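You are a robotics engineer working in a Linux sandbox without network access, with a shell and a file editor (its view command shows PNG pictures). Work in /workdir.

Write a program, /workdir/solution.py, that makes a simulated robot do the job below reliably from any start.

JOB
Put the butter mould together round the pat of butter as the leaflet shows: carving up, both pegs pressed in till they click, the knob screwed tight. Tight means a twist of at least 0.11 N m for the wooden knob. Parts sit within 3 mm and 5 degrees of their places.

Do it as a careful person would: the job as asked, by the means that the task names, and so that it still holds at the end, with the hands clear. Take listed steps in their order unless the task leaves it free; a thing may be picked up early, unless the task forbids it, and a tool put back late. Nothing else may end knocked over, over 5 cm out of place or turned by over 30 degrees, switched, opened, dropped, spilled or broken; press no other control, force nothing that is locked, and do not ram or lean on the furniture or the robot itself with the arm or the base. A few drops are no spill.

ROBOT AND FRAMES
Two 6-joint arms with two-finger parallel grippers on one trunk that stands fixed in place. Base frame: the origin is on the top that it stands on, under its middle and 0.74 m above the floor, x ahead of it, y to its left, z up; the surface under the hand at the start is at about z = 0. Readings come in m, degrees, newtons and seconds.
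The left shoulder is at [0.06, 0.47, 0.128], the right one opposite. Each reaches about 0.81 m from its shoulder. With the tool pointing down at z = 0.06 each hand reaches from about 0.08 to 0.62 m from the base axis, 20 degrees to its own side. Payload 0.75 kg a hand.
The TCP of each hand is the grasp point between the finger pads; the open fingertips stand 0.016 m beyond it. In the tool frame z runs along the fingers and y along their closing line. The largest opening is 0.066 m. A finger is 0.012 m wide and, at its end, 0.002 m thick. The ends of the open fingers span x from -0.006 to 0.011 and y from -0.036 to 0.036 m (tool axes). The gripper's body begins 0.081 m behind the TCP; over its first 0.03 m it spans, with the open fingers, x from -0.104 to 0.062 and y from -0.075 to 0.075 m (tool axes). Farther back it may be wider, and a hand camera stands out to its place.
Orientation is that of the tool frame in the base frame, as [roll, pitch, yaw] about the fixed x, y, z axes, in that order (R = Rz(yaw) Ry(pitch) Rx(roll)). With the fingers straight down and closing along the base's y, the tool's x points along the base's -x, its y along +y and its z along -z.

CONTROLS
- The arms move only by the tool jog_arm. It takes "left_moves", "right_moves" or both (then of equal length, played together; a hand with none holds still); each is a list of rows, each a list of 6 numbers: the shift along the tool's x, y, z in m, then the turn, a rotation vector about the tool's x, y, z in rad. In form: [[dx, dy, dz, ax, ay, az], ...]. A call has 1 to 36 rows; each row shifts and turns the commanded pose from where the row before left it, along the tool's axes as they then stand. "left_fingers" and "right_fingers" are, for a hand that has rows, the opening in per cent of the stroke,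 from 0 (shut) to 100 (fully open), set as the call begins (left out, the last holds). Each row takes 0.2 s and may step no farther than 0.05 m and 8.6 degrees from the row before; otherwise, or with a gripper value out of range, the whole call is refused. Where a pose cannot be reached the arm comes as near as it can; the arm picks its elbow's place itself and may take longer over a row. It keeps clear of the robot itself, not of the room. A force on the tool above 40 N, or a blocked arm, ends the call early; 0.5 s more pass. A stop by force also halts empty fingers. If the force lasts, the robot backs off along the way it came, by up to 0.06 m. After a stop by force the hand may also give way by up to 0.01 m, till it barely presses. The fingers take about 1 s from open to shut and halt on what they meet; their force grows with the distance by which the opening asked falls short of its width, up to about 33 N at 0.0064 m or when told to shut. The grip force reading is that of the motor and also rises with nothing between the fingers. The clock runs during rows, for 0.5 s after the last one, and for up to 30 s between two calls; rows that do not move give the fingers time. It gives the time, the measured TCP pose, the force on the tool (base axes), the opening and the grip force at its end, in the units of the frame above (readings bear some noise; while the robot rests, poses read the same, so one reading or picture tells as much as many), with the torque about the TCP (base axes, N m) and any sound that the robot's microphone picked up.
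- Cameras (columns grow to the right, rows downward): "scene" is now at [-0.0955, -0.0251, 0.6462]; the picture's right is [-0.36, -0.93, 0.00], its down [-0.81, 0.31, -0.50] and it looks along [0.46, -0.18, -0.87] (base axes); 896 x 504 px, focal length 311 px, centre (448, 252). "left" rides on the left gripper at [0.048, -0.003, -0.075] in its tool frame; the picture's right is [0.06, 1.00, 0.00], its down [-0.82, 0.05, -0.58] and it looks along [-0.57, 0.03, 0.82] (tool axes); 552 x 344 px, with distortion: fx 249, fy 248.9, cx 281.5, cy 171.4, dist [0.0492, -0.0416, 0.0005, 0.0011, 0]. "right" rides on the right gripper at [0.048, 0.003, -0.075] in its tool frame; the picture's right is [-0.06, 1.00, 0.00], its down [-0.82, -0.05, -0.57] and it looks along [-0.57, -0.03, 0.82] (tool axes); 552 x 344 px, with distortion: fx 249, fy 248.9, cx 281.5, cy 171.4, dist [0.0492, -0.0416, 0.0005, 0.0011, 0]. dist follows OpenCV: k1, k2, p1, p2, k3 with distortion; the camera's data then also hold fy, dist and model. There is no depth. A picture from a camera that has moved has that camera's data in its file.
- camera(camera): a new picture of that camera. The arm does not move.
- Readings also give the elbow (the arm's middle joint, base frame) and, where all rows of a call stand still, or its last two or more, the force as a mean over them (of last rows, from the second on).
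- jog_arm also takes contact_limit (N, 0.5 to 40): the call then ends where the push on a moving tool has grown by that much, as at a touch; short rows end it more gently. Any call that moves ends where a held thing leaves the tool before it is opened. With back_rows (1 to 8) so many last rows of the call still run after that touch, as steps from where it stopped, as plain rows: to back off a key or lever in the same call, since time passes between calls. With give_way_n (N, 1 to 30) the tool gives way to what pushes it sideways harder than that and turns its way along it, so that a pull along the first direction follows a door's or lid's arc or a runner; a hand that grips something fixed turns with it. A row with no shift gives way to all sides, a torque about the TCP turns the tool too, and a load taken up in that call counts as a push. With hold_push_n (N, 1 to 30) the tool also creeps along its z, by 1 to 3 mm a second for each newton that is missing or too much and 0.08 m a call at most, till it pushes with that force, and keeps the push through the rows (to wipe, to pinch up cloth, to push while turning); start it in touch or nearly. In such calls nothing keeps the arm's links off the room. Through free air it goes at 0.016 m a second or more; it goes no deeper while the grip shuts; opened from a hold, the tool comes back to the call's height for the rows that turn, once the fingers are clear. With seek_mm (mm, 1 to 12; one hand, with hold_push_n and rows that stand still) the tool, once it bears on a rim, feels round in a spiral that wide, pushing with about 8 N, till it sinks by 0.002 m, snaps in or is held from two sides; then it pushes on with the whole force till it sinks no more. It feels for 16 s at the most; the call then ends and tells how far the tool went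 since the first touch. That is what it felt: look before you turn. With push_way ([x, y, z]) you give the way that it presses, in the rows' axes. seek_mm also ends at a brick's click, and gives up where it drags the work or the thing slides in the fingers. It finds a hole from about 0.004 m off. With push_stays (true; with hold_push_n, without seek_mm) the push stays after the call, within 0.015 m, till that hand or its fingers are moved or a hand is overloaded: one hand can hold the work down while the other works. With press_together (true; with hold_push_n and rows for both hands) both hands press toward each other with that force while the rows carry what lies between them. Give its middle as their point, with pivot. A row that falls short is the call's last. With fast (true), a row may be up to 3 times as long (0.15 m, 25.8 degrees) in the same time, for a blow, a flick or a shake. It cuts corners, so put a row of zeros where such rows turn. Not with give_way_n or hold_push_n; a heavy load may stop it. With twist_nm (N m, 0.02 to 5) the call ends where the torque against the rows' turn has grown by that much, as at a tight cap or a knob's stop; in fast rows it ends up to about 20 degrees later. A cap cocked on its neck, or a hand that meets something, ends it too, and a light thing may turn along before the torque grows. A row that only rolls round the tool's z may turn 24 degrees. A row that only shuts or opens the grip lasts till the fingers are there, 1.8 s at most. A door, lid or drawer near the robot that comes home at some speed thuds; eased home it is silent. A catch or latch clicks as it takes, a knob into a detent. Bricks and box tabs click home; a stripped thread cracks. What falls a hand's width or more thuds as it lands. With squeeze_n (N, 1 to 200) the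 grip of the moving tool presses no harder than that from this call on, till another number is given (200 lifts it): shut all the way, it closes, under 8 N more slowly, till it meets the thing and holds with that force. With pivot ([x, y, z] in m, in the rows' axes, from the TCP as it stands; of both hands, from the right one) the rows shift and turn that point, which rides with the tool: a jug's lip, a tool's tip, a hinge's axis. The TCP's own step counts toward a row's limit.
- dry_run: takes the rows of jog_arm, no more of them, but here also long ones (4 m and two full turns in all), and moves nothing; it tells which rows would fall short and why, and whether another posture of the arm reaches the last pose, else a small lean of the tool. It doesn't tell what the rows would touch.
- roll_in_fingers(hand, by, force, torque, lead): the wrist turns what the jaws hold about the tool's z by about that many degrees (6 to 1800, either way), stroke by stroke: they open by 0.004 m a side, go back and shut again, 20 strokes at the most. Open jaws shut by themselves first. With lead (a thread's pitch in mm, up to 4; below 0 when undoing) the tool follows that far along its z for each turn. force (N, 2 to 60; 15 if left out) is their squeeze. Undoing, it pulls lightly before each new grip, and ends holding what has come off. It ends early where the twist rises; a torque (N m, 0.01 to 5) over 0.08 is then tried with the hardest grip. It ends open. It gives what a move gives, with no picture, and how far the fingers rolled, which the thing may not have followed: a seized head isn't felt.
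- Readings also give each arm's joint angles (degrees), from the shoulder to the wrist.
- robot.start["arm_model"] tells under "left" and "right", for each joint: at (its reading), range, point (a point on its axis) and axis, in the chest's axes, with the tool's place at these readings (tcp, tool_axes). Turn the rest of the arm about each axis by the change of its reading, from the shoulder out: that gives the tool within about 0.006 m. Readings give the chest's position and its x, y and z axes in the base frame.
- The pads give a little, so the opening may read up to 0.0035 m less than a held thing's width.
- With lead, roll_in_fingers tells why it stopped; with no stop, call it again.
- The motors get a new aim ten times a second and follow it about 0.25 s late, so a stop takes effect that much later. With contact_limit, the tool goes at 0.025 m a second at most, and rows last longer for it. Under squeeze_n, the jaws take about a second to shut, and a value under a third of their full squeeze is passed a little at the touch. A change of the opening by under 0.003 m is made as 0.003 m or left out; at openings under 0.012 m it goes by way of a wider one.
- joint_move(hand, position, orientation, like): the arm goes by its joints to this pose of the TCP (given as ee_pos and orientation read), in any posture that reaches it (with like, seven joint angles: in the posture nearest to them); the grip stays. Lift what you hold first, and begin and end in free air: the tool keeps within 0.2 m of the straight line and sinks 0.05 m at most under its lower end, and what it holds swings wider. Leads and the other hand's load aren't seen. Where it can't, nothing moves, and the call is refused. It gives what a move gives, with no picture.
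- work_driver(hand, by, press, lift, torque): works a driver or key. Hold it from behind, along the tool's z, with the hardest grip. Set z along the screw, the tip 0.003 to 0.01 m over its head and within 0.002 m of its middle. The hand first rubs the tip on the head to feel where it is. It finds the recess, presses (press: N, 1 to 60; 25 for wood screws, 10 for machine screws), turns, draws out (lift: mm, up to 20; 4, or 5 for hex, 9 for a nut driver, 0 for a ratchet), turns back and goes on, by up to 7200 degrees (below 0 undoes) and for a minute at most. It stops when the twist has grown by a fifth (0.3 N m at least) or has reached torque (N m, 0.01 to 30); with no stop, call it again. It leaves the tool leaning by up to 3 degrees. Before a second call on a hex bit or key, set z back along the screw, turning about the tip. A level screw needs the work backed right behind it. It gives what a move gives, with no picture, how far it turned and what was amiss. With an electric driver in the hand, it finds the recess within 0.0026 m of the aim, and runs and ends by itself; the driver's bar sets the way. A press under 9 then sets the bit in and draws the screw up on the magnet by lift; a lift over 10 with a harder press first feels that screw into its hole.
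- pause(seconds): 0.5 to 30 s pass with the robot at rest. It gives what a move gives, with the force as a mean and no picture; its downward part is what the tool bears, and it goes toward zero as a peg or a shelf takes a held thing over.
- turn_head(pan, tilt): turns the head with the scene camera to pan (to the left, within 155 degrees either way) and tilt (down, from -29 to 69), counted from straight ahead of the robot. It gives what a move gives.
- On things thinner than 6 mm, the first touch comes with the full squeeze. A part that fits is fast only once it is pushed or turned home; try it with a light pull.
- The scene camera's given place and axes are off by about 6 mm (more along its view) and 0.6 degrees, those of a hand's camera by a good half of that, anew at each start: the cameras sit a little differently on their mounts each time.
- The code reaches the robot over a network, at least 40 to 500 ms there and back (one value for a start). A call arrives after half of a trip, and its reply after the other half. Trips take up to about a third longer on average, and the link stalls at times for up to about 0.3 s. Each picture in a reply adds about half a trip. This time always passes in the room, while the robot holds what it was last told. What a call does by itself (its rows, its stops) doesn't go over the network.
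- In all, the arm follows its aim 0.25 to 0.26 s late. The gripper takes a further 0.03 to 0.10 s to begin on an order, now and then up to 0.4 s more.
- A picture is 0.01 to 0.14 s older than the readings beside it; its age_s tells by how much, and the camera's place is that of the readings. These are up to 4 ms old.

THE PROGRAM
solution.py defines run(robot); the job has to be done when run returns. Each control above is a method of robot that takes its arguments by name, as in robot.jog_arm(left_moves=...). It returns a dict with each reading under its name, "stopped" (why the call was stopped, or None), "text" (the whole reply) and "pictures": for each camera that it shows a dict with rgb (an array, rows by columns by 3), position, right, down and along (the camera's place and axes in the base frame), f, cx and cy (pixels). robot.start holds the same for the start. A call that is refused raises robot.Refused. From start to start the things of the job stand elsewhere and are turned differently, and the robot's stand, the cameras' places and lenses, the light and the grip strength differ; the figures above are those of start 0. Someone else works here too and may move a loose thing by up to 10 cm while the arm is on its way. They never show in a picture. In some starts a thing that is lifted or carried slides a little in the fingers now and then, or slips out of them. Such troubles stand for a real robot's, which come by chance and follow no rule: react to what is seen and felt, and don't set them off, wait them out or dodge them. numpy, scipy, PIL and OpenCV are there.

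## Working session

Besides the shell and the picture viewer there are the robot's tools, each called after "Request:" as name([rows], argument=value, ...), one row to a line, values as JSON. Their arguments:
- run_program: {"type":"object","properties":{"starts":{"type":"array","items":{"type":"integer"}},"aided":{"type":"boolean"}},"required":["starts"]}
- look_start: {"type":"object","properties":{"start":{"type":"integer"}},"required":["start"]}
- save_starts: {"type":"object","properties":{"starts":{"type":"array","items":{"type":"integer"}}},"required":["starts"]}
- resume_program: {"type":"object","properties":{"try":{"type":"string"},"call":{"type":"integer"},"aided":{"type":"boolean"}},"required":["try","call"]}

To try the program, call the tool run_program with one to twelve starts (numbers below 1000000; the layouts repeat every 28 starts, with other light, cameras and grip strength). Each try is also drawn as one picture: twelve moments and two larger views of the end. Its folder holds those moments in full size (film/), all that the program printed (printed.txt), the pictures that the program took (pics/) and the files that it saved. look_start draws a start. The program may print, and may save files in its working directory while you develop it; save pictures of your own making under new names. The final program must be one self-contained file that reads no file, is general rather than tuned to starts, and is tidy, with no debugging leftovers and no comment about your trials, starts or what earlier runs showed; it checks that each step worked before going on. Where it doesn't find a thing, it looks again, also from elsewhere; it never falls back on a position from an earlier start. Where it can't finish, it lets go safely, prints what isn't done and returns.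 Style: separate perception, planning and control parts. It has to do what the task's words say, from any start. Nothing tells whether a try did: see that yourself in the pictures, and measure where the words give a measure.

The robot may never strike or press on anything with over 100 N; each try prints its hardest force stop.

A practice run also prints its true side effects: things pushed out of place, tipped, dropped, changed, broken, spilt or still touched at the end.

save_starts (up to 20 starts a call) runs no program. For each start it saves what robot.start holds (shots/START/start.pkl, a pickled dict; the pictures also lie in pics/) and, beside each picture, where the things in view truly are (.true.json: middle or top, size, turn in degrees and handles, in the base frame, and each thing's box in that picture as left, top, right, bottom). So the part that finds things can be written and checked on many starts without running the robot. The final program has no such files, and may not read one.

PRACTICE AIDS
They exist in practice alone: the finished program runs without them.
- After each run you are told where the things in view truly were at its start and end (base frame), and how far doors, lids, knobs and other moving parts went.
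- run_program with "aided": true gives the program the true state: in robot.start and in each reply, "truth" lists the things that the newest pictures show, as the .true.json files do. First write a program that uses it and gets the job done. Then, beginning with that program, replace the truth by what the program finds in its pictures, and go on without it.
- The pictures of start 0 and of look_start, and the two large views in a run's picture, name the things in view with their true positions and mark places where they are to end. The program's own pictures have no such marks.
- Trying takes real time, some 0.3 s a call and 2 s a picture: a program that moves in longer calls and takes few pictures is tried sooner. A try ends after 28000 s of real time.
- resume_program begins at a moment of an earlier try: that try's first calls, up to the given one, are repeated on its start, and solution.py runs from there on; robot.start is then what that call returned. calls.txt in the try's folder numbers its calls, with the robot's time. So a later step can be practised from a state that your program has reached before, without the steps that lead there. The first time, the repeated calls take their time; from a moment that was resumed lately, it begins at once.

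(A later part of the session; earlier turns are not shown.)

```bash
cd /workdir && cat src/c_*.py
```

```text
# ======================================================================
# Perception
# ======================================================================

# How many pixels a whole edge may be seen off its true place.
EDGE_BIAS = 0.35


class Picture:
    """A camera's picture together with the camera's pose."""

    def __init__(self, data):
        self.rgb = np.asarray(data["rgb"])
        self.focal = np.array([data["f"], data.get("fy") or data["f"]])
        self.centre = np.array([data["cx"], data["cy"]])
        self.distortion = np.zeros(5) if data.get("dist") is None else np.array(data["dist"], float)
        left, _, right = np.linalg.svd(np.array([data["right"], data["down"], data["along"]]).T)
        self.pose = frame(left @ right, data["position"])
        self.light = cv2.GaussianBlur((self.rgb.astype(np.float32) / 255) ** 2.2, (0, 0), 0.6)
        self.clear = np.zeros(self.rgb.shape[:2], np.uint8)
        self.clear[3:-3, 3:-3] = 1
        self.fields = {}
        self.redness = np.log((self.light[..., 0] + 0.002) / (self.light[..., 2] + 0.002))
        self.warm = None

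    def pixels(self, points):
        local = (points - self.pose[:3, 3]) @ self.pose[:3, :3]
        depth = np.maximum(local[..., 2], MM)
        x, y = local[..., 0] / depth, local[..., 1] / depth
        r2 = np.minimum(x * x + y * y, 2.2)
        k1, k2, p1, p2, k3 = self.distortion
        gain = 1 + r2 * (k1 + r2 * (k2 + r2 * k3))
        return np.stack([x * gain + 2 * p1 * x * y + p2 * (r2 + 2 * x * x),
                         y * gain + p1 * (r2 + 2 * y * y) + 2 * p2 * x * y], -1) * self.focal + self.centre

    @staticmethod
    def sample(image, pixels, how=cv2.INTER_LINEAR):
        flat = np.clip(pixels, -9, 9999).reshape(-1, 1, 2).astype(np.float32)
        rows = [cv2.remap(image, flat[k:k + 32000], None, how) for k in range(0, len(flat), 32000)]
        values = np.concatenate(rows) if rows else np.zeros((0,) + image.shape[2:])
        return values.reshape(pixels.shape[:-1] + image.shape[2:])

    def shows(self, pixels):
        return self.sample(self.clear, pixels, cv2.INTER_NEAREST) > 0

    def in_sight(self, points, others):
        """Which of the points are in the picture, with none of the other things before them."""
        keep = self.shows(self.pixels(points))
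        for other, pose in others:
            back = inverse(pose)
            keep[keep] = ~behind(carry(back, points[keep]), carry(back, self.pose[None, :3, 3])[0], other.boxes)
        return keep

    def board_redness(self, board, others):
        points = carry(board, np.array(list(itertools.product(span(0.14, 0.01), span(0.4, 0.01), [MM]))))
        return np.percentile(self.sample(self.redness, self.pixels(points[self.in_sight(points, others)])), 35)

    def mark_warm(self, board_redness):
        """Marks what has the colour of wood or butter, unlike the racks, the work board and the arms."""
        self.warm = np.clip((self.redness - board_redness - 0.6) / 0.3, 0, 1).astype(np.float32)

    def warmth(self, shape, poses, others):
        """For each pose, the share of the shape's face that has a part's colour."""
        core = thinned([shape.core], 60)[0]
        core = core[self.in_sight(carry(poses[len(poses) // 2], core), others)]
        if self.warm is None or len(core) < 6:
            return np.ones(len(poses))
        pixels = self.pixels(carry(poses, core))
        shown = self.shows(pixels)
        return (self.sample(self.warm, pixels) * shown).sum(1) / np.maximum(shown.sum(1), 1)

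    def mask_fingers(self, tool, opening):
        share = np.linspace(0, 1, 8)[:, None]
        outer = FINGER_TIP + (FINGER_OUTER - FINGER_TIP) * share
        inner = FINGER_HEEL + (FINGER_INNER - FINGER_HEEL) * 1.15 * share
        rim = np.r_[inner[::-1], outer, FINGER_OUTER + Y * 0.07 * share]
        hidden = np.zeros_like(self.clear)
        for side in (1, -1):
            polygon = self.pixels(carry(tool, on_finger(rim, side, opening)))
            polygon = np.r_[polygon, [[polygon[-1, 0], 2 * len(hidden)]]]
            cv2.fillPoly(hidden, [polygon.round().astype(np.int32)], 1)
        self.clear &= 1 - cv2.dilate(hidden, np.ones((7, 7), np.uint8))

    def edge_field(self, blur):
        """Each pixel's edge direction as a doubled angle, shorter where the edge is faint."""
        if blur not in self.fields:
            smooth = cv2.GaussianBlur(self.rgb.astype(np.float32), (0, 0), blur)
            gx, gy = cv2.Sobel(smooth, cv2.CV_32F, 1, 0) / 8, cv2.Sobel(smooth, cv2.CV_32F, 0, 1) / 8
            xx, xy, yy = (gx * gx).sum(2), (gx * gy).sum(2), (gy * gy).sum(2)
            field = np.dstack([xx - yy, 2 * xy]) / (xx + yy + 30 / blur ** 2)[..., None]
            self.fields[blur] = cv2.GaussianBlur(field * self.clear[..., None], (0, 0), 0.6 * blur)
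        return self.fields[blur]

    def find_edges(self, pixels, normals, reach):
        """How far along its normal each pixel's edge lies, and how sure that is (0 to 1)."""
        offsets = span(reach + 1, 0.5)
        along = normals[:, None, None, ::-1] * [-1, 1] * np.array([-1.2, 0, 1.2])[:, None]
        line = pixels[:, None] + offsets[:, None] * normals[:, None]
        light = np.maximum(self.sample(self.light, line[:, :, None] + along, cv2.INTER_CUBIC).mean(2), 0)
        slope = np.linalg.norm(light[:, 2:] - light[:, :-2], axis=2)
        shade = 255 * light ** (1 / 2.2)
        contrast = np.linalg.norm(shade[:, 3:-1] - shade[:, 1:-3], axis=2)
        before, middle, after = slope[:, :-2], slope[:, 1:-1], slope[:, 2:]
        contrast *= (middle >= before) & (middle > after) & self.shows(line[:, 2:-2])
        offsets = offsets[2:-2]
        best = np.arange(len(pixels)), np.argmax(np.sqrt(contrast) * np.exp(-(offsets / reach) ** 2), 1)
        curve = np.minimum(before[best] - 2 * middle[best] + after[best], -1e-9)
        fine = 0.5 * np.clip(0.5 * (before[best] - after[best]) / curve, -1, 1)
        return offsets[best[1]] + fine, np.clip((contrast[best] - 3) / 8, 0, 1)

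    def silhouette(self, shape, pose):
        covered = np.zeros_like(self.clear)
        for bounds in shape.boxes:
            corners = self.pixels(carry(pose, box_points(bounds, 1))).clip(-2000, 3000)
            cv2.fillConvexPoly(covered, cv2.convexHull(corners.round().astype(np.int32)), 1)
        return covered

    def projected_edges(self, pose, points, tangents):
        """Pixels and unit normals of edge points; poses may come in a stack."""
        pixels = self.pixels(carry(pose, points))
        along = unit(self.pixels(carry(pose, points + 0.1 * MM * tangents)) - pixels)
        return pixels, along[..., ::-1] * [-1, 1]


def edges_in_sight(picture, shape, pose, others=(), gap=0.0):
    """The shape's edge points, tangents and edge numbers that the picture should show.

    With `gap`, marks and edges that run closer to each other than so many pixels are left out.
    """
    eye = picture.pose[:3, 3]
    points, tangents, edge = shape.outline(carry(inverse(pose), eye[None])[0])
    placed = carry(pose, points)
    pixels, normals = picture.projected_edges(pose, points, tangents)
    keep = picture.in_sight(placed, others) & (np.abs((unit(placed - eye) * (tangents @ pose[:3, :3].T)).sum(1)) < 0.97)
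    points, tangents, edge, pixels, normals = (a[keep] for a in (points, tangents, edge, pixels, normals))
    keep = (edge >= 0) | (gap == 0)
    if gap and len(points):
        a, b = cKDTree(pixels).query_pairs(gap + 3, output_type="ndarray").T
        across = np.abs(((pixels[a] - pixels[b]) * normals[a]).sum(1))
        close = (edge[a] != edge[b]) & (np.abs((normals[a] * normals[b]).sum(1)) > 0.9)
        close &= (across < gap) & (across > 0.3)
        keep[a[close]] = keep[b[close]] = False
    return points[keep], tangents[keep], edge[keep]


def thinned(arrays, most):
    pick = np.linspace(0, len(arrays[0]) - 1, min(most, len(arrays[0]))).astype(int)
    return [array[pick] for array in arrays]


def edge_agreement(picture, edges, poses, blur):
    """For each pose, how well the picture's edges run along the given ones (-1 to 1)."""
    scores = []
    for first in range(0, len(poses), 1000):
        pixels, normals = picture.projected_edges(poses[first:first + 1000], *edges[:2])
        field = picture.sample(picture.edge_field(blur), pixels)
        nx, ny = normals[..., 0], normals[..., 1]
        scores.append((field[..., 0] * (nx * nx - ny * ny) + 2 * field[..., 1] * nx * ny).mean(1))
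    return np.concatenate(scores)


def pose_grid(pose, shifts, turns=((0, 0, 0),)):
    """The pose under every combination of the shifts (three lists) and the turns."""
    shifts = np.array(list(itertools.product(*shifts)))
    poses = np.tile(pose, (len(turns), len(shifts), 1, 1))
    poses[..., :3, :3] = (turn(np.array(turns, float)) @ pose[:3, :3])[:, None]
    poses[..., :3, 3] += shifts
    return poses.reshape(-1, 4, 4)


class Fit:
    """A pose that fits a picture, the share of its edges found there, and what they tell of the pose."""

    def __init__(self, pose, quality=0.0, count=0, information=np.zeros((6, 6))):
        self.pose, self.quality, self.count, self.information = pose, quality, count, information


def edge_slopes(picture, pose, points, normals):
    """The pixels of edge points, and how they move along their normals as the pose is nudged."""
    trials = np.array([pose] + [nudged(pose, 1e-6 * step) for step in np.eye(6)])
    pixels = picture.pixels(carry(trials, points))
    return pixels[0], ((pixels[1:] - pixels[0]) * normals).sum(-1).T / 1e-6


def weighed(slope, weight, edge):
    """The slopes times their weights, given that each edge as a whole may be seen a little off its place."""
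    members = (edge == np.unique(edge)[:, None]) * weight
    shared = members @ slope / (members.sum(1) + EDGE_BIAS ** -2)[:, None]
    return slope * weight[:, None] - members.T @ shared


def telling(picture, shape, pose, others):
    """The information that a fit to this view would give."""
    points, tangents, edge = edges_in_sight(picture, shape, pose, others, gap=3)
    if len(points) < 12:
        return np.zeros((6, 6))
    slope = edge_slopes(picture, pose, points, picture.projected_edges(pose, points, tangents)[1])[1]
    return slope.T @ weighed(slope, np.ones(len(edge)), edge)


def weights(sigma, axes=EYE):
    """The information in standard deviations along and about the given axes."""
    whiten = np.kron(np.eye(2), axes.T) / sigma[:, None]
    return whiten.T @ whiten


def fit_edges(picture, shape, pose, prior, others=(), reaches=(5, 3, 2, 1.5)):
    """Moves the pose till the shape's edges lie on the picture's; `prior` is the information that holds it back."""
    expected = pose
    for reach in reaches:
        points, tangents, edge = edges_in_sight(picture, shape, pose, others, gap=2.2 if reach <= 3 else 0)
        if len(points) < 12:
            return Fit(pose)
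        pixels, normals = picture.projected_edges(pose, points, tangents)
        offset, sure = picture.find_edges(pixels, normals, reach)
        targets = pixels + normals * offset[:, None]
        for _ in range(4):
            pixels, slope = edge_slopes(picture, pose, points, normals)
            miss = ((pixels - targets) * normals).sum(1)
            pull = weighed(slope, sure / (1 + (miss / (0.2 * reach)) ** 2) / (0.4 * reach) ** 2, edge).T
            change = np.linalg.solve(pull @ slope + prior, pull @ miss + prior @ difference(pose, expected))
            pose = nudged(pose, -change)
    say = np.sqrt((slope * np.linalg.solve(slope.T @ slope + prior, slope.T).T).sum(1))
    quality = np.average(sure * np.exp(-0.5 * (miss / 0.6) ** 2), weights=say)
    return Fit(pose, quality * min(1, 0.3 + picture.warmth(shape, pose[None], others)[0]), len(points), pull @ slope)


def best_fit(picture, shape, poses, prior, others=(), blur=1.5, tries=3):
    """Fits the shape, beginning from the most promising of the poses."""
    edges = thinned(edges_in_sight(picture, shape, poses[len(poses) // 2], others), 160)
    best = Fit(poses[len(poses) // 2])
    if len(edges[0]) < 12:
        return best
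    scores = edge_agreement(picture, edges, poses, blur) + 0.5 * picture.warmth(shape, poses, others)
    probes = picture.pixels(carry(poses, thinned(edges, 5)[0]))
    for _ in range(tries):
        top = np.argmax(scores)
        fit = fit_edges(picture, shape, poses[top], prior, others)
        best = max(best, fit, key=lambda f: f.quality * min(1, 1.3 * f.count / len(edges[0])))
        scores[np.linalg.norm(probes - probes[top], axis=-1).mean(1) < 3 * blur] = -1
        if best.quality > 0.92 or scores.max() < 0:
            break
    return best


def grip_prior(tool, pose, sigma):
    """The information on a held part's pose, from standard deviations at the pads and along the tool's axes."""
    at_pads = lever(carry(tool, PADS[None])[0] - pose[:3, 3])
    return at_pads.T @ weights(sigma, tool[:3, :3]) @ at_pads


def fit_held(picture, shape, tool, grip, slack, others):
    """Fits a part that may have slid by `slack` between the fingers, and swung about their closing line."""
    step = max(slack / 6, MM)
    shifts = pose_grid(np.eye(4), [span(slack, step), span(2 * MM, 2 * MM), span(slack, step)],
                       np.outer(span(slack / MM * 1.5 * DEG, step / MM * DEG), Y))
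    pads = frame(position=PADS)
    return best_fit(picture, shape, tool @ pads @ shifts @ inverse(pads) @ grip,
                    grip_prior(tool, tool @ grip, spread([4, 2, 4], [1, 5, 1])), others, max(1.2, step / MM), 4)


def fuse(poses, priors, views):
    """The poses of some things that best suit their priors and their fits in the pictures of several cameras.

    A view holds a fit for each thing, and how far its camera's pose may be off, as seen at the first thing.
    """
    blocks = np.eye(6 * (len(poses) + len(views))).reshape(-1, 6, 6 * (len(poses) + len(views)))
    rows = [(block, np.zeros(6), prior) for block, prior in zip(blocks, priors + [weights(s) for _, s in views])]
    steady = len(rows)
    for (fits, _), camera in zip(views, blocks[len(poses):]):
        for fit, pose, block in zip(fits, poses, blocks):
            if fit.quality > 0.5:
                rows.append((block + lever(pose[:3, 3] - poses[0][:3, 3]) @ camera, difference(fit.pose, pose),
                             fit.information))
    trust = np.ones(len(rows))
    for _ in range(8):
        change = np.linalg.solve(sum(t * a.T @ w @ a for t, (a, _, w) in zip(trust, rows)),
                                 sum(t * a.T @ w @ b for t, (a, b, w) in zip(trust, rows)))
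        trust[steady:] = [1 / (1 + (a @ change - b) @ w @ (a @ change - b) / 30) for a, b, w in rows[steady:]]
    print("    fuse", trust[steady:], blocks[-1] @ change / spread(1, 1))
    return [nudged(pose, block @ change) for pose, block in zip(poses, blocks)]


def ground_height(points, board):
    local = carry(inverse(board), points)
    return BOARD_TOP * np.all(np.abs(local[..., :2]) < SHAPES["board"].bounds[1, :2], -1)


def laid(shape, lying, yaw, spot):
    """The level pose of a shape that lies in a given way with its middle over a spot."""
    corners = shape.bounds @ lying.T
    return frame(turn(Z * yaw), spot) @ frame(lying, -np.r_[corners.mean(0)[:2], corners[:, 2].min()])


def resting(shape, pose, board):
    """The pose in which the shape comes to rest there: flat, or leaning on the board's edge."""
    middle = carry(pose, shape.bounds.mean(0)[None])[0]
    points = carry(pose, shape.skin)
    points = points[points[:, 2] < middle[2]]
    arm = points - middle
    lift, roll, pitch = linprog([1, 0, 0], -np.c_[np.ones(len(arm)), arm[:, 1], -arm[:, 0]],
                                points[:, 2] - ground_height(points, board),
                                bounds=[(None, None), (-0.3, 0.3), (-0.3, 0.3)]).x
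    tilt = turn([roll, pitch, 0])
    return frame(tilt @ pose[:3, :3], middle + Z * lift + tilt @ (pose[:3, 3] - middle))


def rests_near(shape, pose, board):
    """The resting poses that a slightly wrong idea of the board's edge leaves open."""
    found = []
    for shift in [(0, 0, 0), *itertools.product((0.012, -0.012), (0.012, -0.012), [0])]:
        rest = resting(shape, pose, shifted(board, shift))
        new = all(apart(rest, other)[0] > 4 * MM or apart(rest, other)[1] > 4 * DEG for other in found)
        if new and apart(rest, pose)[1] < 0.29:
            found.append(rest)
    return found or [pose]


class Survey:
    """Finds the work board and the loose parts in a picture of the scene camera."""

    def __init__(self, picture):
        self.picture = picture
        logs = np.log(picture.light + 0.002)
        patch = np.array(list(itertools.product(span(0.1, 0.005) + 0.35, span(0.3, 0.005), [BOARD_TOP])))
        seen = picture.sample(logs, picture.pixels(patch))
        blue = seen[:, 2] - seen[:, 0]
        logs -= np.median(seen[blue >= np.percentile(blue, 70)], 0)
        self.tones = np.dstack([logs[..., 0] - logs[..., 1], logs[..., 2] - logs[..., 1], logs[..., 1]])

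    def likeness(self, kind, others):
        """How much each pixel that shows none of the other things has the colour of this kind of part."""
        likeness = np.exp(-0.5 * (((self.tones - COLOURS[kind]) / [0.2, 0.22, 0.8]) ** 2).sum(2))
        for shape, pose in others:
            if shape is not SHAPES["board"]:
                likeness *= 1 - self.picture.silhouette(shape, pose)
        return likeness.astype(np.float32)

    def board(self):
        poses = pose_grid(at(350, 0, 12), (span(0.1, 0.005), span(0.2, 0.005), [0]),
                          Z * span(6 * DEG, 1 * DEG)[:, None])
        return best_fit(self.picture, SHAPES["board"], poses, weights(spread([20, 20, 10], [1, 1, 5])))

    def merit(self, shape, pose, likeness, others):
        """Rewards edges and colour where the pose has them, and punishes the colour round about."""
        edges = edges_in_sight(self.picture, shape, pose, others)
        if len(edges[0]) < 12:
            return 0
        inside = self.picture.silhouette(shape, pose)
        around = cv2.dilate(inside, np.ones((15, 15))) - cv2.dilate(inside, np.ones((3, 3)))
        colour = ((likeness * inside).sum() - (likeness ** 2 * around).sum()) / inside.sum()
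        return edge_agreement(self.picture, edges, pose[None], 0.8)[0] + colour

    def candidates(self, shape, lying, board, likeness):
        """The likeliest level poses of a part that lies in a given way, by colour and edges."""
        picture, found = self.picture, []
        places = np.array(list(itertools.product(span(0.3, 0.005) + 0.35, span(0.6, 0.005), [0])))
        places[:, 2] = ground_height(places, board)
        density = picture.sample(cv2.GaussianBlur(likeness, (0, 0), 5),
                                 picture.pixels(places + 0.7 * Z * np.ptp((shape.bounds @ lying.T)[:, 2])))
        spots = places[density > 0.3 * density.max()]
        tiles = np.unique(np.floor(spots[:, :2] / 0.12), axis=0, return_inverse=True)[1].ravel()
        round_part = shape.profile is not None and lying is EYE
        yaws = [0] if round_part else np.arange(0, 180 if lying is EYE else 360, 6)
        for tile, yaw in itertools.product(np.unique(tiles), yaws):
            poses = np.tile(laid(shape, lying, yaw * DEG, np.zeros(3)), (np.sum(tiles == tile), 1, 1))
            poses[:, :3, 3] += spots[tiles == tile]
            edges = thinned(edges_in_sight(picture, shape, poses[len(poses) // 2]), 70)
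            if len(edges[0]) > 12:
                inside = picture.pixels(carry(poses, thinned([shape.core], 30)[0]))
                scores = edge_agreement(picture, edges, poses, 1.2) + 0.7 * picture.sample(likeness, inside).mean(1)
                found += [(scores[k], poses[k]) for k in np.argsort(-scores)[:2]]
        chosen = []
        for _, pose in sorted(found, key=lambda item: -item[0])[:100]:
            if all(apart(pose, other)[0] > 0.008 or apart(pose, other)[1] > 10 * DEG for other in chosen):
                chosen.append(pose)
        return chosen[:6]

    def find(self, kind, board, others):
        """The best fit of a kind of part anywhere but in the places of the other things."""
        shape, best = SHAPES[kind], Fit(None)
        likeness = self.likeness(kind, others)
        for lying in LYING.get(kind, [EYE]):
            for pose in self.candidates(shape, lying, board, likeness):
                for rest in rests_near(shape, pose, board):
                    fitted = fit_edges(self.picture, shape, rest, weights(spread([10, 10, 1], [1, 1, 8])), others,
                                       reaches=(4, 3, 2, 1.5)).pose
                    fit = Fit(fitted, self.merit(shape, fitted, likeness, others))
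                    best = max(best, fit, key=lambda f: f.quality)
        return best
```

```bash
cd /workdir && cat src/d_*.py src/f_*.py
```

```text
class Part:
    """What is known of a part: where it is, and whether it is in a rack, in a hand or in its seat."""

    def __init__(self, kind, pose=None, racked=False):
        self.kind, self.shape, self.pose, self.racked = kind, SHAPES[kind], pose, racked
        self.seat = None
        self.holder = None


class World:
    """The things on the table as last seen."""

    LOOSE = ("base", "butter", "plate", "block", "yoke", "yoke", "knob")

    def __init__(self):
        self.board = None
        self.parts = [Part(kind) for kind in self.LOOSE]
        self.parts += [Part(kind, racked=True) for kind in RACKED for _ in RACKED[kind]]
        self.base = self.parts[0]

    def of_kind(self, kind):
        return [part for part in self.parts if part.kind == kind]

    def set_board(self, pose):
        self.board = levelled(pose, BOARD_TOP)
        for kind in RACKED:
            for part, place in zip(self.of_kind(kind), RACKED[kind]):
                if part.racked:
                    part.pose = self.board @ place

    def move_base(self, pose):
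        """Takes the seated parts along."""
        self.base.pose = pose
        for part in self.parts:
            if part.seat is not None:
                part.pose = pose @ part.seat

    def move_all(self, motion):
        """Moves all but the base."""
        self.board = motion @ self.board
        for part in self.parts[1:]:
            part.pose = motion @ part.pose

    def mould(self):
        """The base with the boards that are seated in it as one shape, and the parts that make it up."""
        parts = [part for part in self.parts if part.seat is not None and part.kind in ("block", "side", "end")]
        return Group([(self.base.shape, np.eye(4))] + [(part.shape, part.seat) for part in parts]), [self.base] + parts

    def open_seats(self, kind):
        return [seat for seat in SEATS[kind] if all(apart(part.seat, seat)[0] > MM for part in self.of_kind(kind)
                                                    if part.seat is not None)]

    def things(self, *but):
        """Shapes and poses of all that stands on the table."""
        return ([(SHAPES["board"], self.board), (LEAFLET[0], self.board @ LEAFLET[1])]
                + [(part.shape, part.pose) for part in self.parts
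                   if part.pose is not None and part.holder is None and part not in but])


def levelled(pose, height):
    return frame(turn(Z * np.arctan2(pose[1, 0], pose[0, 0])), [pose[0, 3], pose[1, 3], height])


class Calibration:
    """How an arm's true joint angles and its camera's true mount differ from the readings."""

    MOUNTS = {"left": frame(turn([-0.4901, -0.4604, 1.4583]), [0.0478, -0.0028, -0.0743]),
              "right": frame(turn([-0.4695, -0.4968, 1.5731]), [0.048, 0.0031, -0.0744])}
    PRIOR = np.array([2.5] * 6 + [0.7] * 3) * DEG

    def __init__(self, name, kinematics):
        self.kinematics = kinematics
        self.read_mount = self.mount = self.MOUNTS[name]
        self.terms = np.zeros(9)
        self.views = []
        self.board_redness = None

    def error(self, q, terms=None):
        """True less read angles: an offset for each joint, and a sag for the three that carry weight."""
        terms = self.terms if terms is None else terms
        upper, fore, hand = np.sin(np.cumsum([q[1] + Kinematics.BEND, q[2] - Kinematics.BEND, q[4]]))
        sag = terms[6:] * [upper + 0.6 * fore + 0.2 * hand - 1, fore + 0.4 * hand - 1, hand]
        return terms[:6] + [0, sag[0], sag[1], 0, sag[2], 0]

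    def true_angles(self, read_pose, terms=None):
        q = self.kinematics.solve(read_pose)
        return q + self.error(q, terms)

    def read_angles(self, q):
        return q - self.error(q - self.error(q))

    def fit_mount(self, shots):
        """Finds the camera's place on the hand from pictures of the fingers at given openings."""
        prior, poses = weights(spread(3, 0.25)), []
        for data, opening in shots:
            picture = Picture(data)
            picture.pose = self.read_mount
            grid = pose_grid(np.eye(4), [span(9 * MM, MM)] * 3)
            fit = best_fit(picture, finger_shape(opening), grid, prior)
            if fit.quality > 0.5:
                poses.append((fit.information + prior, difference(fit.pose, np.eye(4))))
        if not poses:
            return False
        change = np.linalg.solve(sum(w for w, _ in poses), sum(w @ x for w, x in poses))
        self.mount = inverse(nudged(np.eye(4), change)) @ self.read_mount
        return True


def fit_joints(calibrations, base):
    """Fits the arms' joint errors and the base's pose to all views of the base; returns that pose."""
    def base_pose(x):
        return nudged(base, np.r_[x[-3:-1], 0, 0, 0, x[-1]])

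    def misses(x):
        out = [x[-3:] / [0.01, 0.01, 2 * DEG]]
        for calibration, terms in zip(calibrations, x[:-3].reshape(-1, 9)):
            out.append(terms / calibration.PRIOR)
            for read_pose, seen in calibration.views:
                tool = calibration.kinematics.forward(calibration.true_angles(read_pose, terms))
                out.append(difference(tool @ calibration.mount @ seen, base_pose(x)) / spread(0.7, 0.15))
        return np.concatenate(out)

    guess = np.r_[np.concatenate([c.terms for c in calibrations]), np.zeros(3)]
    x = least_squares(misses, guess, x_scale=0.01).x
    x = least_squares(misses, x, x_scale=0.01, loss="cauchy", f_scale=3).x
    for calibration, terms in zip(calibrations, x[:-3].reshape(-1, 9)):
        calibration.terms = terms
    return base_pose(x)

# ======================================================================
# Control
# ======================================================================

STILL = [0.0] * 6


class Arm:
    """Moves one arm. Poses given to it are true ones; `read` and `command` are as the motors count."""

    # How far each joint sags and how far its friction holds it back: by itself, and for a metre of lever.
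    SAG = np.array([[0, -0.33, 0.55, 0, -0.1, 0], [0, 2.67, 0, 2.5, 2, 0]]) * DEG
    DRAG = np.array([[0.18, 0, 0.35, 0.17, 0.18, 0.17], [0, 1.6, 0, 0, 0, 0]]) * DEG
    # How far each joint gives for a newton metre.
    GIVE = np.array([0.23, 0.23, 0.15, 0.95, 0.95, 0.95]) * DEG

    def __init__(self, robot, name):
        self.robot, self.name = robot, name
        self.kinematics = Kinematics([0.06, 0.47 if name == "left" else -0.47, 0.128])
        self.calibration = Calibration(name, self.kinematics)
        self.part = self.grip = self.taken = self.picture = None
        self.trim, self.bias = np.zeros(6), np.eye(4)
        self.note(robot.start)
        self.command = self.read

    def note(self, reply):
        rotation = Rotation.from_euler("xyz", reply[self.name + "_orientation"], degrees=True).as_matrix()
        self.read = frame(rotation, reply[self.name + "_ee_pos"]) @ self.bias
        self.opening = reply[self.name + "_opening"]
        self.force = np.array(reply[self.name + "_wrist_force"])
        return reply

    @property
    def tool(self):
        return self.kinematics.forward(self.calibration.true_angles(self.read))

    def as_read(self, tool):
        return self.kinematics.forward(self.calibration.read_angles(self.kinematics.solve(tool)))

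    def grasp(self):
        return Grasp(inverse(self.grip), self.taken.width)

    def centred_grip(self):
        """The grip as the pads allow it: the part may have slid along them and swung about their closing line."""
        motion = self.grip @ self.taken.tool
        swing = turn(Y * (turn_vector(motion[:3, :3]) @ Y))
        return frame(swing, (carry(motion, PADS[None])[0]) * [1, 0, 1] - swing @ PADS) @ inverse(self.taken.tool)

    def look(self):
        picture = Picture(self.robot.camera(camera=self.name)["pictures"][self.name])
        read = picture.pose @ inverse(self.calibration.read_mount)
        gap = difference(inverse(self.read) @ read, np.eye(4))
        if np.all(np.abs(gap) < spread(2, 0.5)):
            self.bias = nudged(self.bias, 0.25 * gap)
        self.read = read
        picture.pose = self.tool @ self.calibration.mount
        picture.mask_fingers(self.tool, self.opening)
        if self.calibration.board_redness is not None:
            picture.mark_warm(self.calibration.board_redness)
        self.picture = picture if self.opening > FULL_OPENING - 2 * MM else self.picture
        return picture

    def jog(self, poses, opening=None, **options):
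        """Commands the poses, one for each row."""
        if opening is not None:
            options[self.name + "_fingers"] = float(np.clip(100 * opening / FULL_OPENING, 0, 100))
        poses = [pose for a, b in zip([self.command] + poses, poses) for pose in line(a, b, 0.048, 8.4 * DEG)]
        for first in range(0, len(poses), 36):
            chain = [self.command] + poses[first:first + 36]
            steps = [inverse(a) @ b for a, b in zip(chain, chain[1:])]
            options[self.name + "_moves"] = [np.r_[s[:3, 3], turn_vector(s[:3, :3])].tolist() for s in steps]
            reply = self.note(self.robot.jog_arm(**options))
            self.command = chain[-1]
            if reply["stopped"]:
                self.command = self.read @ inverse(self.bias)
                break
        return reply

    def wait(self, seconds):
        return self.note(self.robot.pause(seconds=seconds))

    def anchor(self):
        """Commands the present pose outright, so that the command is known again."""
        self.command = self.led(self.kinematics.solve(self.read), 0)
        orientation = Rotation.from_matrix(self.command[:3, :3]).as_euler("xyz", degrees=True)
        return self.note(self.robot.joint_move(hand=self.name, position=self.command[:3, 3].tolist(),
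                                               orientation=orientation.tolist()))

    def led(self, q, way, push=0):
        """The command that brings the joints to q against their weight, their friction and a downward push."""
        levers = self.kinematics.levers(q)
        lead = way * (self.DRAG[0] + self.DRAG[1] * np.abs(levers)) - self.SAG[0] - self.SAG[1] * levers
        lead += push * self.GIVE * levers
        return self.kinematics.forward(q + lead + self.trim) @ inverse(self.bias)

    def run(self, postures, **options):
        """Goes through the postures, given as the motors count them, one for each row."""
        postures = np.array([self.kinematics.solve(self.read), *postures])
        ways = np.tanh(np.diff(postures, axis=0) / (0.04 * DEG))
        poses = [self.led(q, way) for q, way in zip(postures[1:], ways)]
        reply = self.jog(poses + [poses[-1], self.led(postures[-1], 0)], **options)
        if reply["stopped"]:
            self.anchor()
            raise Trouble(f"the {self.name} arm was stopped: {reply['stopped']}")
        return reply

    def follow(self, postures, speed=1.0, **options):
        """Goes through the true postures, gently at both ends."""
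        postures = np.array([self.calibration.read_angles(q) for q in postures])
        poses = [self.kinematics.forward(q) for q in postures]
        efforts = [max(np.divide(apart(a, b), [0.035, 6.5 * DEG])) + 1e-6 for a, b in zip(poses, poses[1:])]
        along = np.cumsum([0] + efforts) / speed
        marks = [0]
        while marks[-1] < along[-1]:
            marks.append(marks[-1] + min(1, 0.2 + 0.7 * marks[-1], 0.15 + 0.45 * (along[-1] - marks[-1])))
        marks = np.array(marks[1:]) * along[-1] / marks[-1]
        return self.run(np.array([np.interp(marks, along, angles) for angles in postures.T]).T, **options)

    def trace(self, tools, **options):
        """Takes the tool through the true poses, one for each row."""
        return self.run([self.calibration.read_angles(self.kinematics.solve(tool)) for tool in tools], **options)

    def reach(self, goal, step=5 * MM, **options):
        """Goes straight to a goal close by."""
        return self.trace(line(self.tool, goal, step), **options)

    def settle(self, goal, within=spread([0.8, 0.8, 1.2], 0.3), tries=4):
        """Goes to the goal, and again till the tool rests there."""
        for _ in range(tries):
            self.reach(goal)
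            miss = difference(goal, self.tool)
            print("   settle", miss / spread(1, 1))
            if np.all(np.abs(miss) < within):
                return True
            if np.linalg.norm(miss[:3]) > 7 * MM:
                raise Trouble(f"something is in the way of the {self.name} arm")
            self.trim += 0.4 * (self.kinematics.solve(goal) - self.kinematics.solve(self.tool))
        return False

    def press(self, tool, forces):
        """Pushes straight down at this pose, with one of the forces for each row."""
        q = self.calibration.read_angles(self.kinematics.solve(tool))
        return self.jog([self.led(q, 0, force) for force in forces])

    def fingers(self, opening, **options):
        return self.jog([self.command], opening, **options)
```

```bash
cd /workdir && cat src/e_*.py
```

```text
# ======================================================================
# Planning
# ======================================================================

FULL_OPENING = 0.066

# Ways to grip: a point on the surface, the way in, the closing line, the width, how deep the
# fingertips go, how far the grip may shift along the edge and in what steps, and the largest lean.
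GRIPS = {
    "block": [((0, 0, 0), -Z, Y, 59, 7, 36, 12, 50)],
    "butter": [((0, 0, 0), -Z, Y, 54, 21, 16, 8, 60)],
    "side": [((0, 0, 0), -Z, Y, 12, 11, 36, 18, 60)],
    "end": [((0, 0, 0), -Z, X, 8, 12, 22, 11, 60)],
    "yoke": [((0, 0, 0), -Z, X, 16, 11, 30, 15, 60)]
    + [((8 * face, 0, -7), -face * X, Z, 14, 12, 28, 14, 40) for face in (1, -1)]
    + [((8 * face, 48 * leg, -27), -face * X, Y, 10, 12, 0, 1, 30) for face in (1, -1) for leg in (1, -1)],
    "peg": [((0, 0, 0), -Z, Y, 18, 14, 0, 1, 60)],
    "plate": [((0, 0, 0), -Z, Y, 58, 6.5, 36, 12, 50)],
    "knob": [((0, 0, 0), -Z, Y, 32, 15, 0, 1, 60)],
}


class Mouth:
    """An opening without a lead-in, which a part enters corner first.

    The part comes leaning, so that one corner is lowest. That corner dips into the opening well inside
    its rim, slides against the walls and stays there while the part sinks and comes upright.
    """

    def __init__(self, height, depth, corner, lean, inset, beyond, sides=(1, -1)):
        self.height, self.depth, self.corner = height * MM, depth * MM, np.array(corner) * MM
        self.lean, self.inset, self.beyond = np.array(lean) * DEG, np.array(inset) * MM, np.array(beyond) * MM
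        self.choices = list(itertools.product((1, -1) if lean[1] else [1], sides if lean[0] else [1]))

    def pose(self, signs, depth, lean=1, pressed=None):
        """The part's pose in its seat's frame, with the chosen corner so far below the rim."""
        corner = self.corner * [*signs, 1]
        rotation = turn(self.lean * [-signs[1], signs[0], signs[0] * signs[1]] * lean)
        aside = -self.inset if pressed is None else pressed * self.beyond
        return frame(rotation, corner + np.r_[aside * signs, self.height - depth] - rotation @ corner)

    def way_in(self, signs, dip):
        """The poses that catch the corner in the opening, and those that then take the part down."""
        caught = min(dip + 3 * MM, 0.7 * self.depth)
        return ([self.pose(signs, dip), self.pose(signs, dip, 1, 1), self.pose(signs, caught, 0.8, 0.85)],
                [self.pose(signs, (caught + self.depth) / 2, 0.3, 0.5), self.pose(signs, self.depth, 0, 0)])

    def sunk(self, signs, pose):
        """How far below the rim the corner is, with the part at this pose in its seat's frame."""
        return self.height + self.corner[2] - carry(pose, self.corner[None] * [*signs, 1])[0, 2]


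# The openings on each part's way into its seat: the height over the seat at which the part meets the rim, how
# deep it then goes, its corner, its lean, the corner's inset from the walls and how far beyond them it is aimed.
MOUTHS = {
    "block": [Mouth(4, 5.5, (49.5, 29.5, -12), (4, 2.5, 0), (3, 3), (2.5, 2.5))],
    "butter": [],
    "side": [Mouth(10, 11, (30, 4, -72), (18, 3, 1), (3, 3), (3, 3), sides=[-1])],
    "end": [Mouth(62, 14, (4, 34.5, -62), (4, 18, -1.3), (2.5, 2.2), (2.5, 1.5))],
    "yoke": [Mouth(28, 12, (0, 43, -34), (3, 0, 0), (0, -2.5), (0, -2)),
             Mouth(8, 9.5, (8, 0, -14), (0, 10, 0), (2.5, 0), (2.5, 0))],
    "peg": [],
    "plate": [Mouth(14, 5, (49, 29, -12), (4, 2.5, 0), (2.5, 2.5), (1.5, 1.5))],
    "knob": [],
}

# How far above its seat a part is clear of the mould, and how much higher it waits.
ENTRY = {"butter": 0, "peg": 81 * MM, "knob": 8 * MM, **{kind: ways[0].height for kind, ways in MOUTHS.items() if ways}}
HOVER = 14 * MM

# How far a part rises out of its rack, and how far above its seat it is let go.
RISE = {"end": 0.03, "peg": 0.05}
LET_GO = {"plate": 9 * MM, "peg": 4.5 * MM}

RELAY_COST, HANDOVER_COST = 8, 12

# How far a hand's camera looks aside from the fingers' line to see just past their tips.
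SIGHT = 21 * DEG


class Grasp:
    """The tool's pose in a part's frame, the part's width between the fingers and how wide they come."""

    def __init__(self, tool, width, gap=14 * MM, cost=0.0):
        self.tool, self.width, self.cost = tool, width, cost
        self.opening = min(FULL_OPENING, width + gap)
        self.release = min(FULL_OPENING, width + 6 * MM)


class Route:
    """The (arm, grasp) pairs that hold a part in turn, to its seat or to a stop on the table."""

    def __init__(self, cost=np.inf, part=None, seat=None, holds=(), stop=None):
        self.cost, self.part, self.seat, self.holds, self.stop = cost, part, seat, holds, stop

    def __lt__(self, other):
        return self.cost < other.cost


def first(items):
    return items[0]


@functools.lru_cache(None)
def grasps_of(kind, cramped=False):
    """The grasps of a kind of part, the best first; for cramped places also shallow and narrow ones."""
    found = []
    styles = [(1, 14, 0)] + cramped * [(1, 8, 2), (0.6, 14, 3), (0.6, 8, 5)]
    for point, way, closing, width, depth, reach, step, most in GRIPS[kind]:
        for shift, lean, side, (share, gap, price) in itertools.product(
                span(reach, step), span(most, 10) * DEG, (1, -1), styles):
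            z = turn(closing * lean) @ way
            rotation = np.array([np.cross(side * closing, z), side * closing, z]).T
            deep = share * depth - 3 * abs(np.sin(lean))
            tip = point + np.cross(closing, way) * shift + way * deep + (z - way * np.cos(lean)) * min(5, deep / 2)
            middle = X * FINGER_END[0] if kind == "knob" else 0
            tool = frame(rotation, tip * MM - rotation @ (FINGER_END - middle))
            price += (lean / (35 * DEG)) ** 2 + (shift / (1.1 * step)) ** 2 + abs(point[1]) / 12
            found.append(Grasp(tool, width * MM, gap * MM, price))
    return sorted(found, key=lambda grasp: grasp.cost)


def clearance(points, room, things, far=0.03):
    """The least room that the points have to spare from the things."""
    least = far
    for shape, pose in things:
        local = (points - pose[:3, 3]) @ pose[:3, :3]
        near = ((local > shape.bounds[0] - far) & (local < shape.bounds[1] + far)).all(1)
        if near.any():
            least = min(least, (box_distance(local[near], shape.boxes) - room[near]).min())
    return least


def hand_clearance(tool, opening, things):
    _, points, room = hand_model(round(opening, 3))
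    return clearance(carry(tool, points), room, things)


def hand_at(tool, opening):
    return hand_model(round(opening, 3))[0], tool


def arm_at(arm, tool, opening):
    """The hand and the forearm as things that are in the way."""
    elbow, wrist, _ = arm.kinematics.chain(arm.kinematics.solve(tool))
    along = unit(elbow - wrist)
    across = unit(np.cross(along, Z))
    return [hand_at(tool, opening), (FOREARM, frame(np.array([along, across, np.cross(along, across)]).T, wrist))]


def strain(arm, tool):
    """A cost for the arm's posture at this pose: high when stretched or twisted, infinite out of reach."""
    q = arm.calibration.read_angles(arm.kinematics.solve(tool))
    if not (arm.kinematics.within_limits(q) and arm.kinematics.solve(tool)[2] > Kinematics.LOW[2]):
        return np.inf
    elbow, forearm, wrist, roll = q[2:] / DEG
    return (max(0, 60 - elbow) / 25) ** 2 + (forearm / 70) ** 2 + (max(0, 35 - wrist) / 15) ** 2 + (roll / 200) ** 2


def crowding(room):
    return np.inf if room < 0.5 * MM else (2 * MM / room) ** 1.5


def aimed(arm, target, tilt, lean, spin, distance):
    """A tool pose whose camera looks at the target past the fingertips; angles from the arm's own line."""
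    toward = target - arm.kinematics.shoulder
    rotation = (turn(Z * np.arctan2(toward[1], toward[0])) @ turn(-Y * tilt * DEG) @ turn(X * lean * DEG)
                @ np.diag([-1.0, 1, -1]) @ turn(Z * spin * DEG))
    return looking(arm, rotation, target, distance)


def looking(arm, rotation, target, distance):
    sight = arm.calibration.mount[:3, 3] + distance * turn(-Y * SIGHT) @ Z
    return frame(rotation, target - rotation @ sight)


def doubt(information, arms):
    """How unsure a fit with this information leaves the points at the ends of the arms, above all in height."""
    covariance = np.linalg.inv(information + weights(spread([2, 2, 4], 2)))
    return np.sqrt(np.mean([np.diag(lever(arm) @ covariance @ lever(arm).T)[:3] @ [1, 1, 3] for arm in arms]))


class Planner:
    """Chooses arms, grasps and paths."""

    def __init__(self, world, arms):
        self.world, self.arms = world, arms

    def other(self, arm):
        return self.arms[arm is self.arms[0]]

    def obstacles(self, *but):
        return self.world.things(*but) + [TABLE, STANDS]

    def beside(self, arm):
        """The other arm and what it holds."""
        other = self.other(arm)
        held = [(other.part.shape, other.tool @ other.grip)] if other.part else []
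        return arm_at(other, other.tool, other.opening) + held

    # ---- paths

    def load(self, arm, opening=None):
        """Points of the hand and of what it holds, in the tool's frame, with the room they need."""
        _, points, room = hand_model(round(arm.opening if opening is None else opening, 3))
        if arm.part is None:
            return points, room
        held = carry(arm.grip, arm.part.shape.skin)
        return np.r_[points, held], np.r_[room, np.zeros(len(held))]

    def raised(self, arm, q, height, points):
        """Postures from q upward till all the points are above the height."""
        path = [q]
        while len(path) < 30:
            tool = arm.kinematics.forward(path[-1])
            if carry(tool, points)[:, 2].min() >= height:
                break
            step = arm.kinematics.solve(shifted(tool, Z * 0.015))
            if step[2] < min(path[-1][2], 45 * DEG) or step[4] > 115 * DEG:
                step = path[-1] - np.eye(6)[1] * 0.015 / np.linalg.norm(tool[:3, 3] - arm.kinematics.shoulder)
            path.append(step)
        return path

    def path(self, arm, goal):
        """Postures that take the arm and what it holds through free air to the goal."""
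        points, room = self.load(arm)
        things = self.obstacles() + self.beside(arm)
        start, end = arm.kinematics.solve(arm.tool), arm.kinematics.solve(goal)

        def spare(q):
            return clearance(carry(arm.kinematics.forward(q), points), room, things)

        ends = [(arm.kinematics.forward(q), spare(q)) for q in (start, end)]
        best = (-np.inf, None)
        for height in (0, 0.09, 0.12, 0.15, 0.19, 0.24, 0.3):
            up, down = self.raised(arm, start, height, points), self.raised(arm, end, height, points)
            count = int(np.abs(down[-1] - up[-1]) @ [0.6, 0.6, 0.5, 0.25, 0.25, 0.12] / 0.015) + 1
            path = up + list(np.linspace(up[-1], down[-1], count + 1)[1:-1]) + down[::-1]
            worst = np.inf
            for q in path:
                tool = arm.kinematics.forward(q)
                needed = min([0.02] + [room_there - MM + 0.25 * apart(tool, pose)[0] for pose, room_there in ends])
                worst = min(worst, spare(q) - needed)
                if worst < max(best[0], -0.012):
                    break
            else:
                best = (worst, path)
                if worst >= 0:
                    break
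        if best[1] is None:
            raise Trouble(f"the {arm.name} arm has no free path")
        return best[1]

    def view(self, arm, target, like=None, distance=0.2):
        """A pose from which the arm's camera sees the target, turned as `like` if that can be."""
        poses = [aimed(arm, target, tilt, 0, spin, distance) for tilt in (0, 15, 30, 45)
                 for spin in range(-150, 151, 50)]
        if like is not None:
            poses.append(looking(arm, like[:3, :3], target, distance))
        things = self.obstacles()
        costs = [0.3 * strain(arm, pose) + (0 if like is None else 2 * apart(pose, like)[1]) for pose in poses]
        for k in np.argsort(costs):
            if np.isfinite(costs[k]) and hand_clearance(poses[k], FULL_OPENING, things) > 0.015:
                return poses[k]
        if distance > 0.3:
            raise Trouble(f"the {arm.name} arm cannot look there")
        return self.view(arm, target, like, distance + 0.04)

    def watch(self, holder, tools):
        """A pose from which the free arm's camera best measures the held part on the mould, at the first tool pose."""
        arm, base, shape = self.other(holder), self.world.base, holder.part.shape
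        pose, (mould, members) = tools[0] @ holder.grip, self.world.mould()
        feet = carry(pose, box_points(shape.bounds, 1)[::2])
        target = 0.3 * carry(pose, shape.bounds.mean(0)[None])[0] + 0.4 * feet.mean(0) + 0.3 * base.pose[:3, 3]
        holding = [thing for tool in tools + [shifted(tools[0], Z * 0.03)]
                   for thing in arm_at(holder, tool, holder.opening)] + [(shape, pose)]
        obstacles, camera, options = self.obstacles(), copy.copy(arm.picture), []
        toward = target - arm.kinematics.shoulder
        for swing, slant, spin in itertools.product(span(60, 30), (35, 50, 65), span(180, 60)[1:]):
            rotation = (turn(Z * (np.arctan2(toward[1], toward[0]) + swing * DEG)) @ turn(-Y * slant * DEG)
                        @ np.diag([-1.0, 1, -1]) @ turn(Z * spin * DEG) @ turn(Y * SIGHT))
            for distance in (0.2, 0.24, 0.29):
                view = looking(arm, rotation, target, distance)
                cost = strain(arm, view)
                if (cost < 6 and hand_clearance(view, FULL_OPENING, holding) > 0.025
                        and hand_clearance(view, FULL_OPENING, obstacles) > 0.015):
                    options.append((cost, view))
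                    break
        best, hidden = (np.inf, None), self.world.things(*members) + [hand_at(tools[0], holder.opening)]
        for cost, view in sorted(options, key=first)[:40]:
            camera.pose = view @ arm.calibration.mount
            unsure = np.hypot(doubt(telling(camera, shape, pose, hidden + [(mould, base.pose)]), feet - pose[:3, 3]),
                              doubt(telling(camera, mould, base.pose, hidden + [(shape, pose)]), feet - base.pose[:3, 3]))
            best = min(best, (unsure * (1 + cost / 20), view), key=first)
        print("  watch", len(options), best[0] / MM)
        if best[1] is None:
            raise Trouble(f"the {arm.name} arm cannot watch")
        return best[1]

    # ---- grasps

    def lift_of(self, part, pose):
        """How far the part must rise from this pose to be clear of what is round it."""
        points, things = carry(pose, part.shape.skin), self.obstacles(part)
        return next((lift for lift in np.arange(0.015, 0.11, 0.005)
                     if clearance(points + Z * lift, 0 * points[:, 0], things) > 0.008), 0.11)

    def pick(self, arm, part, grasp, pose=None):
        """The cost of taking the part so, where it is or at the given pose, and the tool's pose for it."""
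        pose = part.pose if pose is None else pose
        things, options = self.obstacles(part) + [(part.shape, pose)], []
        for alike in ALIKE[part.kind] if part.shape.profile is not None else ROUND[:1]:
            tool = pose @ alike @ grasp.tool
            if tool[2, 2] < -0.4 and abs(tool[2, 1]) < 0.3:
                options.append((strain(arm, tool) + 0.3 * strain(arm, shifted(tool, Z * RISE.get(part.kind, 0.02))), tool))
        best = (np.inf, None)
        for cost, tool in sorted(options, key=first):
            if cost < best[0]:
                poses = [shifted(tool, -tool[:3, 2] * back) for back in (0, 0.015, 0.035)]
                cost += crowding(min(hand_clearance(pose, grasp.opening, things) for pose in poses))
                best = min(best, (cost, tool), key=first)
        return best

    def corners(self, arm, tool, place, mouth):
        """The corners with which a part, held with the tool so, can enter the mouth, with their costs; best first."""
        seat, options = self.world.base.pose @ place, []
        for signs in mouth.choices:
            pose = seat @ mouth.pose(signs, 0) @ tool
            cost = strain(arm, pose) + 0.5 * strain(arm, shifted(pose, Z * HOVER)) + 3 * (1 + pose[2, 2])
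            options.append((cost, signs))
        return sorted(options)

    def put(self, arm, part, grasp, seat):
        """The cost of seating the part with this grasp, and the part's pose in the base's frame then."""
        options = []
        for alike in ALIKE[part.kind]:
            tool = self.world.base.pose @ seat @ alike @ grasp.tool
            if tool[2, 2] < (-0.99 if part.kind == "knob" else -0.55) and np.isfinite(strain(arm, tool)):
                entries = [self.corners(arm, grasp.tool, seat @ alike, mouth)[0][0] for mouth in MOUTHS[part.kind]]
                entry = max(entries or [strain(arm, shifted(tool, Z * (ENTRY[part.kind] + HOVER)))])
                options.append((strain(arm, tool) + 0.5 * entry, tool, seat @ alike))
        best, things = (np.inf, None), self.obstacles(part)
        for cost, tool, place in sorted(options, key=first):
            if cost < best[0]:
                tool = shifted(tool, Z * LET_GO.get(part.kind, 0))
                cost += min(crowding(hand_clearance(tool, grasp.release, things) + MM), 100)
                best = min(best, (cost, place), key=first)
        return best

    def meeting(self, giver, given, taker, taken):
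        """Where a part can pass from one grasp to the other: the cost and the part's pose."""
        way_a, way_b, best = given.tool[:3, 2], taken.tool[:3, 2], (np.inf, None)
        if not -0.45 < way_a @ way_b < 0.6 or apart(given.tool, taken.tool)[0] < 0.035:
            return best
        room = hand_clearance(taken.tool, taken.opening, [hand_at(given.tool, given.opening)])
        if room < 0.008:
            return best
        across, down = unit(way_b - way_a), unit(way_a + way_b)
        local = np.array([np.cross(across, -down), across, -down]).T
        facing = turn(Z * np.pi * (taker.name == "left"))
        middle = (given.tool[:3, 3] + taken.tool[:3, 3]) / 2
        for x, tip, swing in itertools.product((0.22, 0.3), (0, 20, -20), (0, 20)):
            rotation = turn(-Y * swing * DEG) @ turn(X * tip * DEG) @ facing @ local.T
            pose = frame(rotation, np.array([x, 0, 0.22]) - rotation @ middle)
            cost = strain(giver, pose @ given.tool) + strain(taker, pose @ taken.tool) + 0.03 / room
            best = min(best, (cost, pose), key=first)
        return best

    def free_spots(self, part):
        """Upright poses on level ground with room round them, in reach of both arms; the best first."""
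        things = self.world.things(part)[1:] + [STANDS, (Solid(SHAPES["board"].boxes[1:]), self.world.board)]
        found = []
        for x, y, yaw in itertools.product(span(0.2, 0.02) + 0.32, span(0.3, 0.02),
                                           [0] if part.shape.profile is not None else range(0, 180, 30)):
            pose = laid(part.shape, EYE, yaw * DEG, [x, y, 0])
            corners = carry(pose, box_points(part.shape.bounds + [[-0.008], [0.008]], 0.03))
            ground = ground_height(corners, self.world.board)
            if np.ptp(ground) == 0:
                room = clearance(corners + Z * ground[0], 0 * ground, things, 0.04)
                if room > 0.012:
                    found.append((np.hypot(x - 0.1, 1.5 * y) - 5 * room, shifted(pose, Z * ground[0])))
        return [pose for _, pose in sorted(found, key=first)]

    # ---- routes

    def starts(self, part, pose=None, cramped=False):
        """The ways to take the part, as cost, arm and grasp; the best first."""
        if part.holder is not None and pose is None:
            return [(0, part.holder, part.holder.grasp())]
        options = [(self.pick(arm, part, grasp, pose)[0] + grasp.cost, arm, grasp)
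                   for arm in self.arms for grasp in grasps_of(part.kind, cramped)]
        return sorted([option for option in options if np.isfinite(option[0])], key=first)

    def direct(self, part, starts, seat):
        best = Route()
        for cost, arm, grasp in starts:
            if cost < best.cost:
                best = min(best, Route(cost + self.put(arm, part, grasp, seat)[0], part, seat, [(arm, grasp)]))
        return best

    def by_table(self, part, starts, seat):
        """One hand puts the part down upright, to be taken again."""
        best, stops = Route(), [] if part.kind in RACKED else self.free_spots(part)
        for stop in stops[:6] + stops[6::len(stops) // 12 + 1]:
            for alike in ALIKE[part.kind] if part.shape.profile is None else ROUND[:1]:
                cost, hold = min([(cost + self.pick(arm, part, grasp, stop @ alike)[0], (arm, grasp))
                                  for cost, arm, grasp in starts[:12]], key=first)
                if cost + RELAY_COST < best.cost:
                    onward = self.direct(part, self.starts(part, stop @ alike), seat)
                    best = min(best, Route(cost + RELAY_COST + onward.cost, part, seat, [hold], stop @ alike))
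            if best.cost < RELAY_COST + 6:
                break
        return best

    def by_hands(self, part, starts, seat):
        """The part goes from hand to hand, and back if need be."""
        ends = [(self.put(arm, part, g, seat)[0] + g.cost, arm, g) for arm in self.arms for g in grasps_of(part.kind)]
        pairs = [(a[0] + b[0], a[1:], b[1:]) for a in starts for b in ends if np.isfinite(b[0])]
        best = Route()
        for cost, one, last in sorted(pairs, key=first):
            if one[0] is not last[0] and cost + HANDOVER_COST < best.cost:
                best = min(best, Route(cost + HANDOVER_COST + self.meeting(*one, *last)[0], part, seat, [one, last]))
        for cost, one, last in sorted(pairs, key=first)[:400:8]:
            for grasp in grasps_of(part.kind)[::3] if one[0] is last[0] and cost + 2 * HANDOVER_COST < best.cost else ():
                middle = self.other(one[0]), grasp
                more = self.meeting(*one, *middle)[0]
                if np.isfinite(more):
                    more += self.meeting(*middle, *last)[0] + 2 * HANDOVER_COST
                    best = min(best, Route(cost + more, part, seat, [one, middle, last]))
        return best

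    def route(self, parts, seats):
        """The cheapest way of one of the parts into one of the seats."""
        best = Route()
        for cramped in (False, True):
            starts = [self.starts(part, cramped=cramped) for part in parts]
            for way, price in ((self.direct, 0), (self.by_table, RELAY_COST), (self.by_hands, HANDOVER_COST)):
                for (part, options), seat in itertools.product(zip(parts, starts), seats):
                    if options and options[0][0] + price + 3 * (price > 0) < best.cost:
                        best = min(best, way(part, options, seat))
            if best.cost < 25:
                break
        if not np.isfinite(best.cost):
            raise Trouble(f"the hands cannot bring the {parts[0].kind} to its place")
        return best
```

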